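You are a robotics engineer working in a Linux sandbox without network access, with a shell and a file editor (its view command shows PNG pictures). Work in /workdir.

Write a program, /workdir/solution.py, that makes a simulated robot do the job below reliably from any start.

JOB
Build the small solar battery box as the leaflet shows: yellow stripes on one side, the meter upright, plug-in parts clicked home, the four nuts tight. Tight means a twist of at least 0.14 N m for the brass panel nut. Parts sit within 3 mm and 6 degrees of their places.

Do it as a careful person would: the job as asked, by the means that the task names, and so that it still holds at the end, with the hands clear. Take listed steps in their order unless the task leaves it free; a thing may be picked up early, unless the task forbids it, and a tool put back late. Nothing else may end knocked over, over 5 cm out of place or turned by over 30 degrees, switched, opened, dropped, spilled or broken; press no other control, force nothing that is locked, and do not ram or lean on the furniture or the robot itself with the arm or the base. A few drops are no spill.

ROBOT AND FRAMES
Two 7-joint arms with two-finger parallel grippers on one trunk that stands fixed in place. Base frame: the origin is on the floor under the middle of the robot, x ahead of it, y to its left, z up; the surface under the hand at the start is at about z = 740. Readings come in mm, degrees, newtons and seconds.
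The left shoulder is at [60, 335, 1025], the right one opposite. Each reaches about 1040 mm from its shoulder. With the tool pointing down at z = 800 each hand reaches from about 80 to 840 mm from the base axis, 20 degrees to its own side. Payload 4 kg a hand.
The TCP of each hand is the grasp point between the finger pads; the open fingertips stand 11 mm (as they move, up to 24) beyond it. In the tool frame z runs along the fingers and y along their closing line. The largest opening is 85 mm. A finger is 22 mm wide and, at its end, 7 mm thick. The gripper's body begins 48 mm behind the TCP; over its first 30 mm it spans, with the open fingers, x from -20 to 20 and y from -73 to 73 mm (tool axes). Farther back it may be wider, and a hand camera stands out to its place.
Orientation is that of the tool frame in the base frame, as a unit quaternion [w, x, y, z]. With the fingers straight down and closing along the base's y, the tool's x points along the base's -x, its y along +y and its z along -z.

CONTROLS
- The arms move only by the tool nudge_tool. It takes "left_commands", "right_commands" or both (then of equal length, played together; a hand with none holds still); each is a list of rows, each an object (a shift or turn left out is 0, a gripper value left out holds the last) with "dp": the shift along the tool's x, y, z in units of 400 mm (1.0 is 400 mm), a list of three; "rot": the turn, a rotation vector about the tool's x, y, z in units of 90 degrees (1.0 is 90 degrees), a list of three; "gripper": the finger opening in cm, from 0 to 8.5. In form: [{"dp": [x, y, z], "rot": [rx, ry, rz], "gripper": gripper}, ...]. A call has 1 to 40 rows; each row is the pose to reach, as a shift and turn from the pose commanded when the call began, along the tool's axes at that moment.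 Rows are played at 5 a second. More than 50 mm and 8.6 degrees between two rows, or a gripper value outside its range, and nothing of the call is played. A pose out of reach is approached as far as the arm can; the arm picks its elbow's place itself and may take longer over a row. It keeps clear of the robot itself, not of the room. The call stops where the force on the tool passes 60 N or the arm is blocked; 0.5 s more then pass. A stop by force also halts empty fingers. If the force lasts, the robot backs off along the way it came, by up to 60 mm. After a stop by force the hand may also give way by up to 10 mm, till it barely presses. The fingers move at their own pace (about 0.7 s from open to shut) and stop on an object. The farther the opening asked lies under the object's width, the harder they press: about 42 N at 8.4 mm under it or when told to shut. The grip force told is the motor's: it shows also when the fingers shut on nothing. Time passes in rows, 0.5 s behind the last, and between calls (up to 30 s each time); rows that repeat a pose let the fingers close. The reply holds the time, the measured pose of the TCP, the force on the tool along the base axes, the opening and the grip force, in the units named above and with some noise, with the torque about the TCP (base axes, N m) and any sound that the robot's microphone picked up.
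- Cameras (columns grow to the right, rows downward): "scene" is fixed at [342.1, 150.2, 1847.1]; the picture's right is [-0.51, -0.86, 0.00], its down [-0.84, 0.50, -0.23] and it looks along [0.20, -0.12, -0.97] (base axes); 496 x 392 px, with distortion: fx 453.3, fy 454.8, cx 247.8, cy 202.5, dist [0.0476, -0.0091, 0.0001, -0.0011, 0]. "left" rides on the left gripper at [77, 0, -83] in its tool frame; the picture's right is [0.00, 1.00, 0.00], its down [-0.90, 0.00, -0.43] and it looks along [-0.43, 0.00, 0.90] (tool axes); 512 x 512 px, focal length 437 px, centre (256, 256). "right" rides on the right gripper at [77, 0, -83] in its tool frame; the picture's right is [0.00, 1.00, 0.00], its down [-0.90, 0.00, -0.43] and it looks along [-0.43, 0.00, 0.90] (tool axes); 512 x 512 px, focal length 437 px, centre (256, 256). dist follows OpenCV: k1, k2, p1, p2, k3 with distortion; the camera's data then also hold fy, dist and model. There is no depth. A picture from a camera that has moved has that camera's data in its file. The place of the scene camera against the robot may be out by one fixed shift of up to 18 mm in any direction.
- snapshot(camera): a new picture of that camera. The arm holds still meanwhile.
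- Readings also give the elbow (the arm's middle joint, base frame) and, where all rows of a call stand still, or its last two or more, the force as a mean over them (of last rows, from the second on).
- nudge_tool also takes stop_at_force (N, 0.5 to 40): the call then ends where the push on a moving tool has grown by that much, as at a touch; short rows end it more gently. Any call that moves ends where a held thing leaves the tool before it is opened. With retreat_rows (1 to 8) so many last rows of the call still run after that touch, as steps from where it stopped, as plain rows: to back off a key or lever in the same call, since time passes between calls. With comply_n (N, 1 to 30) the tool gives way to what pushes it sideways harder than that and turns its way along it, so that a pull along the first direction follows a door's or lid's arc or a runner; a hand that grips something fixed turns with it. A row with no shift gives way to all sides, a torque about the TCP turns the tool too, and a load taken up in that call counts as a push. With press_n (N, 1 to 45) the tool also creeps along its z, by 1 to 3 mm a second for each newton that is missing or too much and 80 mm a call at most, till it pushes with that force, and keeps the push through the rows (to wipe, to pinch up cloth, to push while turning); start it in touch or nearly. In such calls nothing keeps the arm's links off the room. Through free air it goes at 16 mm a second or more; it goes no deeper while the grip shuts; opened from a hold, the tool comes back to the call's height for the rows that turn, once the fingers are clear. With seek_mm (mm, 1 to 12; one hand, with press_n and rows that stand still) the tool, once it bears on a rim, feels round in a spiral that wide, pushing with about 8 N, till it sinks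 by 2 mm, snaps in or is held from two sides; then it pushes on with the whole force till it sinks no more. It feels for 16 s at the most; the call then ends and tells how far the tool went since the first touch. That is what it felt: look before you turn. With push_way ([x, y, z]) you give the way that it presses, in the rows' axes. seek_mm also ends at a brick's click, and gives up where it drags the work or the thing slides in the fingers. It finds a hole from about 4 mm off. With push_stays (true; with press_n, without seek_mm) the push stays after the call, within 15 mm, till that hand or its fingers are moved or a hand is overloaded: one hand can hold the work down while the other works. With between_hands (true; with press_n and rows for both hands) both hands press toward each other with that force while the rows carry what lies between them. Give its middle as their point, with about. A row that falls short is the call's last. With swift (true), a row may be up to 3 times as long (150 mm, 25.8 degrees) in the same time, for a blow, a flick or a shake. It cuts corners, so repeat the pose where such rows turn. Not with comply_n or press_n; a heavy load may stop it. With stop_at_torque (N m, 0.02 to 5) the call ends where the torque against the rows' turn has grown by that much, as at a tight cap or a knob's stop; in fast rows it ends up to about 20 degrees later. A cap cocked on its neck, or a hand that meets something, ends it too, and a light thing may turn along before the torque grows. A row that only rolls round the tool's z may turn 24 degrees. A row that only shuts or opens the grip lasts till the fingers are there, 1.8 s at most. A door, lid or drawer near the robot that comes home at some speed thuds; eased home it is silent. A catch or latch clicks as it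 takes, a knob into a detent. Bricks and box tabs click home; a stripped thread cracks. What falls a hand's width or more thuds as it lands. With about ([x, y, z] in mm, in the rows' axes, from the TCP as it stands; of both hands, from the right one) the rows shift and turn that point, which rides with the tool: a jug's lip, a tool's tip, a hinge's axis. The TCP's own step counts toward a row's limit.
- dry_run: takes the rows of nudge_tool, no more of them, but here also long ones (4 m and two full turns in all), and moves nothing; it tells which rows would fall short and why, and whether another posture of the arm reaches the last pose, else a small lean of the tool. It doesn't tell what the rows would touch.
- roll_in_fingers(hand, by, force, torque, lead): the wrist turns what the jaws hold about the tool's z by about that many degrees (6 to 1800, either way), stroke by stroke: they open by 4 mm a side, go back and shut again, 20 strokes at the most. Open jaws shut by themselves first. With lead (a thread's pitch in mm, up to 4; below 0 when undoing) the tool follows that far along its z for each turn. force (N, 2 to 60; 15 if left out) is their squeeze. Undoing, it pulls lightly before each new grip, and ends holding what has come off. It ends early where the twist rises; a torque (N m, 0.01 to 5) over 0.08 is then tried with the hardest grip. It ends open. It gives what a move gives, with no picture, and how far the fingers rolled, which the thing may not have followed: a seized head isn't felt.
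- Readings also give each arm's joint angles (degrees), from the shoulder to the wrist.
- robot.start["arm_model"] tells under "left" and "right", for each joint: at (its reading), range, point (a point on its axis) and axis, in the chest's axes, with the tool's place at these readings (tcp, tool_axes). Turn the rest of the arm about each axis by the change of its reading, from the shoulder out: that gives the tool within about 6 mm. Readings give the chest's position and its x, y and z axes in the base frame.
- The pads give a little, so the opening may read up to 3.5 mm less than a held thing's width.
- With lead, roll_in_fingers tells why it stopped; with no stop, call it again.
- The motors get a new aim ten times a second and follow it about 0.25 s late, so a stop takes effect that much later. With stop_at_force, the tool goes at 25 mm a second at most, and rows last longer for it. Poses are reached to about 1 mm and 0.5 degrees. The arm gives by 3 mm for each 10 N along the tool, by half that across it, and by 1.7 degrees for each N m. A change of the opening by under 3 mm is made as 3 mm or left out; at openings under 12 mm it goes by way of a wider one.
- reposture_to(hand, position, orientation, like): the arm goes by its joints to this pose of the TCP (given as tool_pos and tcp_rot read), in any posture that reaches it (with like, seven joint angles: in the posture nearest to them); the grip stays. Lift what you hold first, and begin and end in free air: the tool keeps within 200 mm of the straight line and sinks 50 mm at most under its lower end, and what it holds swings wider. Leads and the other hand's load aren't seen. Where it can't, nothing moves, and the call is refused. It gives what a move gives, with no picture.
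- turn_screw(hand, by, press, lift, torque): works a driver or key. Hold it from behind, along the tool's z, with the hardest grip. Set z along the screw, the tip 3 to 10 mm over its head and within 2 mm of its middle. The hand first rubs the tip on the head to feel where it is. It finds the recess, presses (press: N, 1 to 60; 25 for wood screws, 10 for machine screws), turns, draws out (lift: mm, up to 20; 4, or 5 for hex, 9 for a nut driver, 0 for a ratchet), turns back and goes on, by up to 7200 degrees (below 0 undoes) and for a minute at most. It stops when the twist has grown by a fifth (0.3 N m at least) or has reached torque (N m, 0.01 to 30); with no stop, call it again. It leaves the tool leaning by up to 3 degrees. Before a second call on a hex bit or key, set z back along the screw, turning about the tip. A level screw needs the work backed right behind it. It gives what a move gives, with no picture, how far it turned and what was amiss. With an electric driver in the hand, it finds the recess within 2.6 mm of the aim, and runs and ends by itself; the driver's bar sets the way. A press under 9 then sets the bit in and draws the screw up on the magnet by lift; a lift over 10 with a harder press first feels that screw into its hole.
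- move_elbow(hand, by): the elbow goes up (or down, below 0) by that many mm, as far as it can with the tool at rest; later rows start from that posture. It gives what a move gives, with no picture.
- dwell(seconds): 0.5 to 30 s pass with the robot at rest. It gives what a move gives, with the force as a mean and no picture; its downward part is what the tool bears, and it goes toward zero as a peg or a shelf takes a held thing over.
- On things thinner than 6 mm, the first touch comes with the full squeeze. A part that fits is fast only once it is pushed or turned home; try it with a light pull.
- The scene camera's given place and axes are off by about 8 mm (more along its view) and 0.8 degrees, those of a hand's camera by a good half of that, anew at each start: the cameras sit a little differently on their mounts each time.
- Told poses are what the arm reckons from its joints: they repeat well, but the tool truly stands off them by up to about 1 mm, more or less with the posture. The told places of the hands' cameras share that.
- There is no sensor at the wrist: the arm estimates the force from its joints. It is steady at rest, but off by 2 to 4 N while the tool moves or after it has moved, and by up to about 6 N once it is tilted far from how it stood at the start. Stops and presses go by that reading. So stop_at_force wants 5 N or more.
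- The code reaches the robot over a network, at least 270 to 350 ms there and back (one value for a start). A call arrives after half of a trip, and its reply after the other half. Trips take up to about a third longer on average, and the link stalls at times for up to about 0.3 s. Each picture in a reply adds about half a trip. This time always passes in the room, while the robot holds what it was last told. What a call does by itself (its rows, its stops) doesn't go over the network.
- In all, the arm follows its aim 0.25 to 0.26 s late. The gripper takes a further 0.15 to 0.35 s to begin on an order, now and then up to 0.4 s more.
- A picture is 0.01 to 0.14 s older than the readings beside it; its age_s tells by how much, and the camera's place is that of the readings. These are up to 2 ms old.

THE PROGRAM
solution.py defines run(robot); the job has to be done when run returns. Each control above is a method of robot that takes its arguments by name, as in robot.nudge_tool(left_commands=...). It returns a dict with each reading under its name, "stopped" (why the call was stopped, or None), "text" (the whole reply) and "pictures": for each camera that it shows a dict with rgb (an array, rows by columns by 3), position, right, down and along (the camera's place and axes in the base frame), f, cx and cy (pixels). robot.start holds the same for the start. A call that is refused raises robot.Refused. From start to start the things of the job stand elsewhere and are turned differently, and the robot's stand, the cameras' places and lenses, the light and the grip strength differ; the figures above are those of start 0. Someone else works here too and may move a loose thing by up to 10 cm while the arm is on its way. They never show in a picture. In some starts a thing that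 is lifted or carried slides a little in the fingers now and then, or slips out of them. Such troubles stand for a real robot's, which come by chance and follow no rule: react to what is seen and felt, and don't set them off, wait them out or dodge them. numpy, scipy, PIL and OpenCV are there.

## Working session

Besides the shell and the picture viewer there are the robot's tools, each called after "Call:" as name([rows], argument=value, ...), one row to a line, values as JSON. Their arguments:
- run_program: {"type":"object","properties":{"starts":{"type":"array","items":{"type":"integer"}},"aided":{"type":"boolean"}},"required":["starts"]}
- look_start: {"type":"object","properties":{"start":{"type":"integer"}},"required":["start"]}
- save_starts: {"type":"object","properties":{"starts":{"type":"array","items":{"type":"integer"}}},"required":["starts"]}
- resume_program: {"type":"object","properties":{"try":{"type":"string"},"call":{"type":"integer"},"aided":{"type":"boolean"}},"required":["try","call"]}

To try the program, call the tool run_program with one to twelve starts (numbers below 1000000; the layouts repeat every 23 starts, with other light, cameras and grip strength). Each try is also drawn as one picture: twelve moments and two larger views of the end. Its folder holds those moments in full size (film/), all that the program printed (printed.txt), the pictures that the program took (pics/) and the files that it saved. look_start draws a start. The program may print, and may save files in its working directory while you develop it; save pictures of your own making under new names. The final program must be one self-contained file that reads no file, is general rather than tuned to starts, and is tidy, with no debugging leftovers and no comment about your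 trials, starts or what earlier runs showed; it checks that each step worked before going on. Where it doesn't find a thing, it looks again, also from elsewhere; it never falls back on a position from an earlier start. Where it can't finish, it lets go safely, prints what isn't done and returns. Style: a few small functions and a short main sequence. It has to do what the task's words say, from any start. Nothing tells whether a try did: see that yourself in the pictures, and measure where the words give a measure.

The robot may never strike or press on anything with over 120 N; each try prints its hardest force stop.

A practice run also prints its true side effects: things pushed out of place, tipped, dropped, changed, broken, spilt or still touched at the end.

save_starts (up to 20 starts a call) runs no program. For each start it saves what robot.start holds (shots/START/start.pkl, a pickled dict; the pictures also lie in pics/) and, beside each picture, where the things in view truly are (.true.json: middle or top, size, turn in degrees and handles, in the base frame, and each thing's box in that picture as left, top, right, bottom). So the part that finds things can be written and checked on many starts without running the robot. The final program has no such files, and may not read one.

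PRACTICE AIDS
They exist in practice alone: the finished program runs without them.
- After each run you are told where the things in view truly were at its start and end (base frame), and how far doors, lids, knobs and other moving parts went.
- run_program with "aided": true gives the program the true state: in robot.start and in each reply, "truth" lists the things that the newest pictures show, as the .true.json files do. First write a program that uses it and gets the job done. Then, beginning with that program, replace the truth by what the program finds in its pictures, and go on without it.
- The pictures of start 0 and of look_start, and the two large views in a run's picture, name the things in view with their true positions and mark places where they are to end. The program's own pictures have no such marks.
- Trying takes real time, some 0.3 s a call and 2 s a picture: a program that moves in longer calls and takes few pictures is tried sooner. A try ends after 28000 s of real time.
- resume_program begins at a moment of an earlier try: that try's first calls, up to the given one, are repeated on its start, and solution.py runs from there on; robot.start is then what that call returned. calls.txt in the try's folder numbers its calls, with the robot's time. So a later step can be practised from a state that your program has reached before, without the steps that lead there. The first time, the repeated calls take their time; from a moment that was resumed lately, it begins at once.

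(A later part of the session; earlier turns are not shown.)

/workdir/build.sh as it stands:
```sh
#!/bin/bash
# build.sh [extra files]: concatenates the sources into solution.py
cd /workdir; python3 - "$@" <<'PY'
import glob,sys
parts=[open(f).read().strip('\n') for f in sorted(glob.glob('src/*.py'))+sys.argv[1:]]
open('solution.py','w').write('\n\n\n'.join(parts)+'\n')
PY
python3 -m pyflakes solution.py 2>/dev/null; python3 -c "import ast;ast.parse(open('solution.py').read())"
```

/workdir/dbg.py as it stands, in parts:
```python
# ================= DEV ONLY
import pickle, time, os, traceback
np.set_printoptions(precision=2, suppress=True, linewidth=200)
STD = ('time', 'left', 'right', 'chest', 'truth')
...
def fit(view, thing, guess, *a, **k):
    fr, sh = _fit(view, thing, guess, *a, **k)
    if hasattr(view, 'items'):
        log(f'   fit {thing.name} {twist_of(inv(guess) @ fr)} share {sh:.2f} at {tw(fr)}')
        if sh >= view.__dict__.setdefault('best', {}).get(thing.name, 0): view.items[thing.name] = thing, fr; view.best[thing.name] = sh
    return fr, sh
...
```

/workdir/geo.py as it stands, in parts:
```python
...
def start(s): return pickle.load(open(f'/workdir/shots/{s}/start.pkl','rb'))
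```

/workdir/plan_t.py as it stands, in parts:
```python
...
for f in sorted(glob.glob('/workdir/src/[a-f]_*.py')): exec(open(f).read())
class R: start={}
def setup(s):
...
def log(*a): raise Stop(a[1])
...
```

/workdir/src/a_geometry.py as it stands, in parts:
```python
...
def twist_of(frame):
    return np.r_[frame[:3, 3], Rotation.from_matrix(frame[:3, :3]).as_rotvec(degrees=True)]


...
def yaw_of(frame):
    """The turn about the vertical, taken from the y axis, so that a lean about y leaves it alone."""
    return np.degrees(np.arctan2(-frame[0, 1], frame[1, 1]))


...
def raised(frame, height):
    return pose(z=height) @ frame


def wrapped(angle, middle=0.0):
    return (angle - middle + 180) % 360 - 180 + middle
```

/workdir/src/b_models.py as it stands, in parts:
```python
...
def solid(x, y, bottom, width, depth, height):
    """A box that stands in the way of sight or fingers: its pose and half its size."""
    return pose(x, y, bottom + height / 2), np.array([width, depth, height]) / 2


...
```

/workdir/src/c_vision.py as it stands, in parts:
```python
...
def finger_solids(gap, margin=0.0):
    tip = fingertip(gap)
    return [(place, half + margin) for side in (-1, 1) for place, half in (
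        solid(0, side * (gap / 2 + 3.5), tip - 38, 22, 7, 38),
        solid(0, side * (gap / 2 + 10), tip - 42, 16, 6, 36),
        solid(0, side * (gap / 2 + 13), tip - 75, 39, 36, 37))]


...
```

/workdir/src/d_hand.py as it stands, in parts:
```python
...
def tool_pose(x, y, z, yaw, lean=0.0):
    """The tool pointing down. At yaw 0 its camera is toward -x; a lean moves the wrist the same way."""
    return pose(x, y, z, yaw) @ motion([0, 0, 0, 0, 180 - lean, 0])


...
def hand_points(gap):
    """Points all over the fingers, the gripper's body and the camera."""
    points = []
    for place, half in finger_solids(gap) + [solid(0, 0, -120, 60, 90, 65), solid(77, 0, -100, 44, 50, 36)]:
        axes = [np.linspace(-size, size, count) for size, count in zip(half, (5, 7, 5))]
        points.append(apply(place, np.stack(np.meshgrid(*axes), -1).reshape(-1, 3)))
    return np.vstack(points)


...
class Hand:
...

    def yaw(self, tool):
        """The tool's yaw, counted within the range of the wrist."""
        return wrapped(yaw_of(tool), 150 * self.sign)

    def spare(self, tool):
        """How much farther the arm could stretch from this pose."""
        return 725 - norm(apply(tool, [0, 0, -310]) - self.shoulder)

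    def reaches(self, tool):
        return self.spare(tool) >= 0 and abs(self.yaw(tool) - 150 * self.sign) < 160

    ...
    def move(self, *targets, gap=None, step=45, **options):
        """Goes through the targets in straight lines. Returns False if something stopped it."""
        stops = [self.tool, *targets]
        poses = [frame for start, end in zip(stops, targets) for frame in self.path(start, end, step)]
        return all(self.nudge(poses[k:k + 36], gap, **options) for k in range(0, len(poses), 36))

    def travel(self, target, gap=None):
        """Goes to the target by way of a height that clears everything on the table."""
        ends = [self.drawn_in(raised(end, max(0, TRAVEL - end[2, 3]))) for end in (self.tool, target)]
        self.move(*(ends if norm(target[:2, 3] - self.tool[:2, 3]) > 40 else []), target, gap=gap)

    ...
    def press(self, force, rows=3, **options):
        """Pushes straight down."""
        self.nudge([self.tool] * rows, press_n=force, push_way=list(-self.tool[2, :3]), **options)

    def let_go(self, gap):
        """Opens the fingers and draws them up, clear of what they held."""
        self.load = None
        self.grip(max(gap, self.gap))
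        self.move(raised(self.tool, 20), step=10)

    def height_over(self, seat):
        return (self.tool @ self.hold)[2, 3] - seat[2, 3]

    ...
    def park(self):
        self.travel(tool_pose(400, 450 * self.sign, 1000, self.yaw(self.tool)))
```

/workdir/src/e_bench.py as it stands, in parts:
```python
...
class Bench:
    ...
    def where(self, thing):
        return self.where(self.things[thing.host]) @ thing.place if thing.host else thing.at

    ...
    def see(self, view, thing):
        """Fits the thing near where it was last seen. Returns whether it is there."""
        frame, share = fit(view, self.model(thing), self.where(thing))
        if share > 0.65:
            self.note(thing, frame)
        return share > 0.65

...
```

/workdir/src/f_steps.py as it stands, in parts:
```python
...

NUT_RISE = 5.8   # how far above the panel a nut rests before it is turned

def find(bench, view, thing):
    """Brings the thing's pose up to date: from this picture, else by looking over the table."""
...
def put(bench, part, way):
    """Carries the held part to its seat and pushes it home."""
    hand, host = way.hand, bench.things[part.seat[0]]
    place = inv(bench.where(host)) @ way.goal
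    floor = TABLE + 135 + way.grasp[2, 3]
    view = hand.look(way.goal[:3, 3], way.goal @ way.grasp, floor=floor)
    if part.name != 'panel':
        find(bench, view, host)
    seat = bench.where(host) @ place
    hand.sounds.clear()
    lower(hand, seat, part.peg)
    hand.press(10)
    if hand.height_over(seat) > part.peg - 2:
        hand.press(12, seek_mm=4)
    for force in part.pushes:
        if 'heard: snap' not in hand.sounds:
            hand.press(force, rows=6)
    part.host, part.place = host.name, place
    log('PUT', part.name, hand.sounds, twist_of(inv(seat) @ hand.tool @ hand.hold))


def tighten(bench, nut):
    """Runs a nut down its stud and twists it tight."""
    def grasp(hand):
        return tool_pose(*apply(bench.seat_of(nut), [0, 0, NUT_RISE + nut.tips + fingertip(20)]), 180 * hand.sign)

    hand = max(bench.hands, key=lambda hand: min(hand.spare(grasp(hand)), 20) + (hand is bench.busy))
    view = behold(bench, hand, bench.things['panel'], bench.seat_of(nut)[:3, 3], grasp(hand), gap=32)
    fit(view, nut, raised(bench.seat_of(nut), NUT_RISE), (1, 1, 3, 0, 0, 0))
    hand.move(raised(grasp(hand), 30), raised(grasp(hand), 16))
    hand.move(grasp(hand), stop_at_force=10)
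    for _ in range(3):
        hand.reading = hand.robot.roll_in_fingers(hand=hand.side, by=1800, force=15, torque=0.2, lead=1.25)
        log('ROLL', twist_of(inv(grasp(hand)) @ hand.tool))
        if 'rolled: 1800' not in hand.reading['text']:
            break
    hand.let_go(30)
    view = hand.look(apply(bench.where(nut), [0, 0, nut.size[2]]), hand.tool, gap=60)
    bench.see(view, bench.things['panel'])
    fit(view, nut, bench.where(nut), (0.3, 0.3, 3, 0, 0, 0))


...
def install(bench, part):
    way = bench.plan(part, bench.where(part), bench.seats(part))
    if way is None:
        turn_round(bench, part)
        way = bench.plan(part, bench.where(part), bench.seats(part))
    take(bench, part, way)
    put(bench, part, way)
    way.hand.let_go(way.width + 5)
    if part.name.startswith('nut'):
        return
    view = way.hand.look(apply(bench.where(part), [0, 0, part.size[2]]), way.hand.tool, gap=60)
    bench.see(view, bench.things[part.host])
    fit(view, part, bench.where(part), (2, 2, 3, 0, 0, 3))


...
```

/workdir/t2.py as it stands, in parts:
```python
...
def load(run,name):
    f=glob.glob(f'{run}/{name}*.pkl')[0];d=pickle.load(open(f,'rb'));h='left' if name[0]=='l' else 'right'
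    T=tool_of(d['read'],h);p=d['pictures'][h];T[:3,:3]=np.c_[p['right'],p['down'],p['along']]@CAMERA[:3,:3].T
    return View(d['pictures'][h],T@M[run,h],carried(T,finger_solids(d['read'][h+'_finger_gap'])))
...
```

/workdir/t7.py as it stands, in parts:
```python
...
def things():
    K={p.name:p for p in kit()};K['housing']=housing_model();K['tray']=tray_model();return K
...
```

```bash
cd /workdir && grep -B1 -A3 -E "^PUT" runs/017_start5/log.txt | sed 's/ M\[[^]]*\]//' | cut -c1-150 | head -52; grep -A3 -E "heard" runs/016_start1/printed.txt | cut -c1-200
```

```text
  #37 t122.1 nudge l n3 {'press_n': 10} [634.8, 234.8, 798.1] F[-2.3, 0.9, 5.3] gap42.9 
PUT battery [] [-0.83 -0.5  -0.6  -0.23  0.11  0.33]
  #38 t125.1 nudge l n2  [634.9, 234.0, 798.0] F[0.6, -1.0, 0.4] gap48.5 
  #39 t126.6 nudge l n3  [635.1, 233.2, 813.2] F[-0.3, 0.3, -1.8] gap48.5 
  #40 t127.9 nudge l n2  [631.7, 245.9, 876.8] F[0.6, -0.6, -0.3] gap60.4 
--
  #54 t150.7 nudge l n6 {'press_n': 25} [610.9, 193.5, 824.9] F[-7.0, 3.9, 25.4] gap13.9 heard: snap
PUT black link ['heard: snap'] [ 0.23 -0.04 -0.    0.01  0.11  0.15]
  #55 t152.8 nudge l n2  [611.0, 193.6, 824.8] F[0.1, 1.1, 2.1] gap19.1 
  #56 t154.2 nudge l n3  [609.3, 193.3, 831.0] F[0.9, 0.3, -2.3] gap19.1 
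  #57 t156.0 nudge l n2  [621.8, 195.1, 891.6] F[0.8, -0.4, -0.8] gap60.4 
--
  #71 t177.9 nudge l n6 {'press_n': 25} [595.5, 263.8, 825.3] F[-8.6, 1.7, 25.0] gap13.9 heard: snap
PUT red link ['heard: snap'] [ 0.55  0.28 -0.1   0.24  0.09  0.04]
  #72 t180.0 nudge l n2  [595.6, 263.8, 825.3] F[-0.2, 0.5, 1.1] gap19.1 
  #73 t181.5 nudge l n3  [595.3, 263.5, 830.9] F[-0.2, -1.4, -2.3] gap19.1 
  #74 t183.2 nudge l n2  [607.8, 265.6, 892.5] F[0.4, -0.2, -1.1] gap60.4 
--
  #112 t265.3 nudge r n6 {'press_n': 25} [565.6, 98.7, 802.4] F[-4.9, -3.9, 24.4] gap24.1 heard: snap
PUT relay ['heard: snap'] [ 7.61 -1.58 -0.1  -0.22 -0.63 -1.5 ]
  #113 t267.9 nudge r n2  [565.5, 99.2, 802.6] F[-1.6, 1.4, 0.1] gap28.7 
  #114 t269.4 nudge r n3  [563.0, 98.6, 800.5] F[0.3, 3.3, -1.6] gap28.7 
  #115 t271.1 nudge r n2  [564.5, 117.2, 877.3] F[-1.5, 1.7, 0.9] gap60.7 
--
  #131 t301.8 nudge l n6 {'press_n': 38} [609.6, 130.5, 805.6] F[-12.4, 7.4, 37.9] gap24.1 heard: snap
PUT controller ['heard: snap'] [ 0.32  0.59  0.    0.23 -0.1   0.31]
  #132 t304.1 nudge l n2  [609.6, 130.6, 805.6] F[-1.0, 1.9, -0.2] gap28.7 
  #133 t305.6 nudge l n3  [608.6, 130.3, 801.2] F[0.3, 0.0, 0.0] gap28.7 
  #134 t307.4 nudge l n2  [611.5, 119.7, 878.8] F[-0.4, -0.6, -1.4] gap59.7 
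--
  #148 t329.3 nudge l n6 {'press_n': 25} [528.7, 135.1, 800.0] F[-6.6, 2.4, 24.6] gap5.9 heard: snap
PUT orange fuse ['heard: snap'] [ 0.26  1.71 -0.9   0.23 -0.02 -0.02]
  #149 t332.0 nudge l n2  [528.7, 135.2, 800.3] F[-0.9, -0.1, 0.1] gap10.9 
  #150 t333.4 nudge l n3  [527.0, 135.2, 806.7] F[0.3, -2.0, -2.7] gap10.9 
  #151 t335.2 nudge l n2  [539.2, 136.7, 867.8] F[-2.2, 0.4, 0.1] gap60.4 
--
  #166 t374.0 nudge l n6 {'press_n': 25} [565.3, 141.7, 799.7] F[-3.2, 5.5, 25.3] gap5.9 heard: snap
PUT purple fuse ['heard: snap'] [ 0.37  0.49 -0.6   0.46 -0.04  0.27]
  #167 t376.3 nudge l n2  [565.3, 141.8, 799.9] F[0.3, 0.9, 1.6] gap10.9 
  #168 t377.9 nudge l n3  [563.6, 140.3, 805.9] F[-0.8, 0.4, -1.0] gap10.9 
  #169 t379.6 nudge l n2  [575.4, 144.2, 867.5] F[-1.3, -0.5, -0.2] gap60.1 
--
  #182 t401.1 nudge l n3 {'press_n': 10} [564.4, 181.7, 851.0] F[0.2, 1.7, 8.6] gap13.5 
PUT panel [] [ 0.81  1.07 -0.2  -0.02 -0.16 -0.01]
  #183 t403.6 nudge l n2  [564.2, 181.6, 850.9] F[-0.4, 0.6, 0.0] gap18.2 
  #184 t405.1 nudge l n3  [564.0, 181.8, 865.8] F[0.6, 0.9, -2.3] gap18.2 
  #185 t406.8 nudge l n2  [565.3, 171.4, 930.0] F[-0.3, 0.7, -0.4] gap60.1 
--
  #198 t427.0 nudge l n3 {'press_n': 10} [602.5, 287.9, 852.2] F[-2.3, 0.4, 9.9] gap20.1 
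PUT nut 1 [] [0.12 0.62 4.5  0.01 0.11 0.2 ]
  #199 t429.1 nudge l n2  [602.5, 287.9, 852.2] F[-0.4, -1.6, 2.0] gap24.8 
  #200 t430.6 nudge l n3  [602.3, 287.1, 867.2] F[0.4, -0.3, -1.2] gap24.8 
  #56 t137.9 nudge_tool l {'press_n': 25} pos[647.7, 16.5, 824.8] F[-8.7, 6.4, 26.0] M[-0.26, 0.5, 0.14] gap14.1 heard: snap
 seated [ 0.1  -0.44  0.01 -0.   -0.    0.36]
 open 18.9 [648.   16.4 823.8] F [0.9, 1.4, 1.0]
 check True [ 0.06 -0.41  2.85  0.    0.    0.11] 0.74
--
  #75 t167.2 nudge_tool l {'press_n': 25} pos[632.7, 86.6, 825.0] F[-6.9, 3.6, 24.3] M[0.15, 0.43, 0.05] gap14.1 heard: snap
 seated [ 0.13  0.67 -2.13  0.15  0.33  0.05]
 open 19.1 [632.7  86.7 824.9] F [1.4, -0.2, 0.0]
 check True [-0.04 -2.06  3.77  0.    0.    0.14] 0.69
--
  #103 t217.2 nudge_tool r {'press_n': 35} pos[629.2, -43.6, 806.4] F[-10.5, -7.7, 34.8] M[-0.51, 0.79, -0.04] gap23.9 heard: snap
 seated [ 1.03  0.33  0.55  0.    0.   -0.07]
 open 28.8 [629.2 -43.6 806.3] F [2.5, 1.2, 1.5]
 check True [ 2.21 -0.34 -3.17  0.    0.   -0.34] 0.83
```

```bash
cd /workdir
python3 - <<'EOF'
s=open('/workdir/src/d_hand.py').read()
s=s.replace("""    for place, half in finger_solids(gap) + [solid(0, 0, -120, 60, 90, 65), solid(77, 0, -100, 44, 50, 36)]:
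        axes = [np.linspace(-size, size, count) for size, count in zip(half, (5, 7, 5))]""","""    body = [solid(0, 0, -95, 36, 134, 50), solid(0, 0, -52, 24, gap + 86, 18), solid(77, 0, -100, 44, 50, 36)]
    for place, half in finger_solids(gap) + body:
        axes = [np.linspace(-size, size, int(size / 2.5) + 3) for size in half]""")
s=s.replace("""    def yaw(self, tool):
        \"\"\"The tool's yaw, counted within the range of the wrist.\"\"\"
        return wrapped(yaw_of(tool), 150 * self.sign)
""","""    def yaw(self, tool):
        \"\"\"The tool's yaw, counted within the range of the wrist; near its ends, at the end where it is now.\"\"\"
        wound = self.sign * (140 - self.reading[self.side + '_joint angles'][6])
        now = wrapped(yaw_of(self.tool), wound)
        near = wrapped(yaw_of(tool), now)
        return near if abs(near - now) < 10 else wrapped(near, 150 * self.sign)
""")
s=s.replace("return self.spare(tool) >= 0 and abs(self.yaw(tool) - 150 * self.sign) < 160","return self.spare(tool) >= 0 and abs(wrapped(yaw_of(tool) - 150 * self.sign)) < 150")
s=s.replace("self.move(raised(self.tool, 20), step=10)","self.move(raised(self.tool, 40))")
s=s.replace("self.travel(tool_pose(400, 450 * self.sign, 1000, self.yaw(self.tool)))","self.travel(tool_pose(400, 450 * self.sign, 1000, 170 * self.sign))")
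open('/workdir/src/d_hand.py','w').write(s)

s=open('/workdir/src/f_steps.py').read()
old=s[s.index("    hand.press(10)\n"):s.index("    part.host, part.place = host.name, place")]
new='''    hand.press(25 if part.pushes else 10, rows=6)
    if not hand.sounds and hand.height_over(seat) > part.peg - 3:
        hand.press(25 if part.pushes else 10, seek_mm=4)
    if part.pushes and 'heard: snap' not in hand.sounds:
        hand.press(38, rows=6)
'''
s=s.replace(old,new)
s=s.replace("NUT_RISE = 5.8","NUT_RISE = 4.6")
old=s[s.index("    for _ in range(3):\n        hand.reading"):s.index("    hand.let_go(30)")]
new='''    for _ in range(4):
        hand.reading = hand.robot.roll_in_fingers(hand=hand.side, by=1800, force=15, torque=0.2, lead=0.8)
        log('ROLL', twist_of(inv(grasp(hand)) @ hand.tool), hand.reading['stopped'], [k for k in hand.reading if not k.startswith(STD)], hand.reading['text'][-300:])
        if hand.reading['stopped'] or len([l for l in hand.reading['text'].splitlines() if not l.startswith(STD)]) > 2:
            break
'''
s=s.replace(old,new)
s=s.replace("nut.size[2]]), hand.tool, gap=60)","nut.size[2]]), grasp(hand), gap=60)")
s=s.replace("""    bench.see(view, bench.things[part.host])
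    fit(view, part, bench.where(part), (2, 2, 3, 0, 0, 3))""","""    find(bench, view, bench.things[part.host] if part.name != 'panel' else part)
    fit(view, part, bench.where(part), (2, 2, 3, 0, 0, 3))""")
open('/workdir/src/f_steps.py','w').write(s)
s=open('/workdir/plan_t.py').read()
s=s.replace("class R: start={}","import pickle\nclass R: start=pickle.load(open('shots/0/start.pkl','rb'))")
open('/workdir/plan_t.py','w').write(s)
EOF
python3 plan_t.py | cut -c1-210
```

```text
0 bat:l!-0.0,37.2 bla:l red:l (-24, -90) via60,85,0 rel:r/15 con:r ora:r pur:r pan:l nut:l nut:r nut:r nut:r usb:r/3 roc:r/3 met:r/6 whi:r bla:r yel:r blu:r gre:r!1.0,2.3 4
1 bat:l!-0.0,32.9 bla:l red:l (-12, -90) rel:r/15 con:r ora:r pur:r pan:l nut:l/3 nut:r nut:r nut:r usb:r roc:r met:r/3 whi:r bla:r yel:r blu:r gre:r!1.0,2.3 2
2 bat:l!-0.0,32.1 bla:l red:l/3 (-18, -90) via60,85,0 rel:r/15 con:r ora:r pur:r pan:l nut:l nut:r nut:r nut:r usb:r/6 roc:r/9 met:r/6 whi:r bla:r yel:r blu:r gre:r!1.0,2.3 4
3 bat:l!-0.0,34.3 bla:l red:l (-24, -90) rel:r/15 con:r ora:r pur:r pan:l nut:l nut:r nut:r nut:r usb:r roc:r met:r/6 whi:r bla:r yel:r blu:r gre:r!1.0,2.3 2
4 bat:l!-0.0,28.7 bla:l red:l (-24, -90) via60,85,0 rel:r/15 con:r ora:r pur:r pan:l nut:l nut:r nut:r nut:r usb:r/6 roc:r/6 met:r/6 whi:r bla:r yel:r blu:r gre:r!1.0,2.3 3
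5 bat:l!-0.0,36.9 bla:l red:l (-12, -66) via60,85,0 rel:l/15 con:l ora:l pur:l pan:l nut:l nut:r nut:l nut:l usb:r/9 roc:r/12 met:l/3 whi:r bla:r yel:r/3 blu:r gre:r!1.0,2.3 3
6 bat:l!-0.0,31.6 bla:l red:l (-18, -90) via60,85,0 rel:r/15 con:r ora:r pur:r pan:l nut:l nut:r nut:r nut:r usb:r/6 roc:r/6 met:r/9 whi:r bla:r yel:r blu:r gre:r!1.0,2.3 4
7 bat:l!-0.0,32.3 bla:l red:l (-12, -90) via60,85,0 rel:r/15 con:r ora:r pur:r pan:l nut:l nut:r nut:r nut:r usb:r/6 roc:r/6 met:r/6 whi:r bla:r yel:r blu:r gre:r!1.0,2.3 4
8 bat:l!-0.0,34.8 bla:l red:l (-18, -90) via60,85,0 rel:r/15 con:r ora:r pur:r pan:l nut:l nut:r nut:r nut:r usb:r/6 roc:r/9 met:r/6 whi:r bla:r yel:r blu:r gre:r!1.0,2.3 3
9 bat:l!-0.0,28.7 bla:l red:l (-12, -90) via60,85,0 rel:r/15 con:r ora:r pur:r pan:l nut:l nut:r nut:r/3 nut:r/3 usb:r/6 roc:r/9 met:r/15 whi:r bla:r yel:r blu:r gre:r!1.0,2.3 4
10 bat:l!-0.0,30.6 bla:l red:l (-18, -90) via60,85,0 rel:r/15 con:r ora:r pur:r pan:l nut:l/6 nut:r nut:r nut:r usb:r/6 roc:r/6 met:r/9 whi:r bla:r yel:r blu:r gre:r!1.0,2.3 3
11 bat:l!-0.0,49.1 bla:l red:l (-24, -90) via60,85,0 rel:r/15 con:r/3!1.1,13.0 ora:r pur:r pan:l nut:l nut:r nut:r/6 nut:r/6 usb:r/12 roc:r/12 met:r/15 whi:r bla:r yel:r blu:r gre:r!1.0,2.3 3
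12 bat:l!-0.0,34.7 bla:l red:l (-12, -66) via60,85,0 rel:l/15 con:l ora:l pur:l pan:l nut:l nut:r nut:l nut:l usb:r/9 roc:r/12 met:l whi:r bla:r yel:r/3 blu:r gre:r!1.0,2.3 4
13 bat:l!-0.0,28.7 bla:l red:l (0, -90) via60,85,0 rel:r/15 con:r ora:r pur:r pan:l nut:l nut:r nut:r nut:r usb:r/3 roc:r/3 met:r/3 whi:r bla:r yel:r blu:r gre:r!1.0,2.3 4
14 bat:l!-0.0,28.7 bla:l red:l (-12, -90) via60,85,0 rel:r/15 con:r ora:r pur:r pan:l nut:l nut:r nut:r nut:r usb:r/3 roc:r/3 met:r/6 whi:r bla:r yel:r blu:r gre:r!1.0,2.3 4
15 bat:l!-0.0,34.7 bla:l red:l (-18, -90) via60,85,0 rel:r/15 con:r ora:r pur:r pan:l nut:l nut:r nut:r/3 nut:l usb:r/6 roc:r/9 met:r/15 whi:r bla:r yel:r blu:r gre:r!1.0,2.3 3
16 bat:l!-0.0,34.7 bla:l red:l (-36, -90) via60,85,0 rel:r/15 con:r/3!1.1,13.0 ora:r pur:r pan:l nut:l nut:r nut:r/6 nut:l usb:r/9 roc:r/12 met:r/18 whi:r bla:r yel:r/3 blu:r gre:r!1.0,2.3 3
17 bat:l!-0.0,31.3 bla:l red:l (-18, -90) via60,85,0 rel:r/15 con:r ora:r pur:r pan:l nut:l nut:r nut:r nut:r usb:r/3 roc:r/3 met:r/6 whi:r bla:r yel:r blu:r gre:r!1.0,2.3 4
18 bat:l!-0.0,28.7 bla:l red:l (0, -90) via60,85,0 rel:r/15 con:r ora:r pur:r pan:l nut:l nut:r nut:r/3 nut:r usb:r/9 roc:r/9 met:r/12 whi:r bla:r yel:r blu:r gre:r!1.0,2.3 3
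19 bat:l!-0.0,28.7 bla:l red:l (-6, -90) via60,85,0 rel:r/15 con:r/3!1.1,8.2 ora:r pur:r pan:l nut:l nut:r nut:r/6 nut:r/3 usb:r/12 roc:r/12 met:r/12 whi:r/3 bla:r/3 yel:r/3 blu:r gre:r!1.0,2.3 3
20 bat:l!-0.0,31.6 bla:l red:l (-18, -90) via60,85,0 rel:r/15 con:r ora:r pur:r pan:l nut:l nut:r nut:r/3 nut:l usb:r/9 roc:r/9 met:r/15 whi:r bla:r yel:r blu:r gre:r!1.0,2.3 3
21 bat:l!-0.0,40.8 bla:l red:l (-12, -66) via60,85,0 rel:l/15 con:l ora:l pur:r pan:l nut:l nut:r nut:l nut:l usb:r/12 roc:r/12 met:l/6 whi:r bla:r yel:r/3 blu:r gre:r!1.0,2.3 2
22 bat:l!-0.0,38.0 bla:l red:l (-30, -90) via60,85,0 rel:r/15 con:r ora:r pur:r pan:l nut:l/6 nut:r nut:r nut:r usb:r/9 roc:r/9 met:r/12 whi:r bla:r yel:r blu:r gre:r!1.0,2.3 3
```

```bash
cd /workdir && python3 - <<'EOF'
s=open('/workdir/src/c_vision.py').read()
s=s.replace("""        solid(0, side * (gap / 2 + 13), tip - 75, 39, 36, 37))]""","""        solid(0, side * (gap / 2 + 4), tip - 75, 39, 18, 37),
        solid(0, side * (gap / 2 + 22), tip - 77, 18, 18, 37))]""")
open('/workdir/src/c_vision.py','w').write(s)
EOF
python3 plan_t.py | cut -c1-110 | awk 'NR%3==0'; ./build.sh dbg.py
```

```text
2 bat:l!0.6,32.1 bla:l red:l/3 (-18, -90) via60,85,0 rel:r con:r ora:r pur:r pan:l nut:l nut:r nut:r nut:r usb
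5 bat:l!0.6,36.9 bla:l red:l (-12, -66) via60,85,0 rel:r con:l ora:l pur:l pan:l nut:l nut:r nut:l nut:l usb:r
8 bat:l!0.6,34.8 bla:l red:l (-18, -90) via60,85,0 rel:r con:r ora:r pur:r pan:l nut:l nut:r nut:r nut:r usb:r
11 bat:l!0.6,49.1 bla:l red:l (-24, -90) via60,85,0 rel:r con:r/3!1.1,13.0 ora:r pur:r pan:l nut:l nut:r nut:r
14 bat:l!0.6,28.7 bla:l red:l (-12, -90) via60,85,0 rel:r con:r ora:r pur:r pan:l nut:l nut:r nut:r nut:r usb:
17 bat:l!0.6,31.3 bla:l red:l (-18, -90) via60,85,0 rel:r con:r ora:r pur:r pan:l nut:l nut:r nut:r nut:r usb:
20 bat:l!0.6,31.6 bla:l red:l (-18, -90) via60,85,0 rel:r con:r ora:r pur:r pan:l nut:l nut:r nut:r/3 nut:l us
```

Call:
run_program(starts=[2], aided=true)

```text
start 2: the program ran to its end; ended at 1073 s after 336 calls; force stops 1, the hardest at 60 N; side effects: none; picture: runs/018_start2/film.png
truly, at the start (base frame, mm): green project housing middle [663.0, 86.0, 785.0], turned -78.0 degrees; small lead battery middle [473.0, 389.0, 769.0], turned -78.0 degrees; green top panel middle [621.0, 345.0, 757.0], turned -78.0 degrees; red terminal link middle [528.0, 203.0, 747.0], turned 148.0 degrees; black terminal link middle [482.0, 250.0, 747.0], turned -2.0 degrees; plug-in charge controller middle [692.0, -91.0, 768.0], turned -67.0 degrees; cut-off relay middle [819.0, -233.0, 766.0], turned -67.0 degrees; purple blade fuse middle [678.0, -205.0, 764.0], turned -67.0 degrees; orange blade fuse middle [632.0, -94.0, 764.0], turned -67.0 degrees; brass panel nut middle [582.0, -115.0, 765.0], turned -67.0 degrees; brass panel nut middle [605.0, -170.0, 765.0], turned -67.0 degrees; brass panel nut middle [628.0, -226.0, 765.0], turned -67.0 degrees; brass panel nut middle [651.0, -281.0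, 765.0], turned -67.0 degrees; round volt meter middle [744.0, -53.0, 757.0], turned -67.0 degrees; teal usb insert middle [771.0, -118.0, 757.0], turned -67.0 degrees; red rocker insert middle [797.0, -180.0, 759.0], turned -67.0 degrees
truly, at the end (base frame, mm): green project housing middle [567.0, 81.0, 785.0], turned -79.0 degrees; small lead battery middle [574.0, 124.0, 774.0], turned -79.0 degrees; green top panel middle [567.0, 81.0, 833.0], turned -79.0 degrees; plug-in charge controller middle [614.0, 29.0, 780.0], turned -79.0 degrees; brass panel nut middle [604.0, 187.0, 830.0], turned 74.0 degrees; brass panel nut middle [492.0, 165.0, 832.0], turned -79.0 degrees; brass panel nut middle [642.0, -3.0, 830.0], turned 144.0 degrees; brass panel nut middle [530.0, -25.0, 830.0], turned 123.0 degrees; round volt meter middle [744.0, -53.0, 757.0], turned -67.0 degrees; teal usb insert middle [771.0, -118.0, 757.0], turned -67.0 degrees; red rocker insert middle [797.0, -180.0, 759.0], turned -67.0 degrees; yellow jack insert middle [747.0, -214.0, 758.0], turned -67.0 degrees; black jack insert middle [767.0, -263.0, 758.0], turned -67.0 degrees; white jack insert middle [726.0, -164.0, 758.0], turned -67.0 degrees; green pilot lens middle [701.0, -261.0, 759.0], turned -67.0 degrees; blue pilot lens middle [655.0, -150.0, 759.0], turned -67.0 degrees
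[335 1065s] Stopped: cannot find panel.
[336 1073s] real s 1256
```

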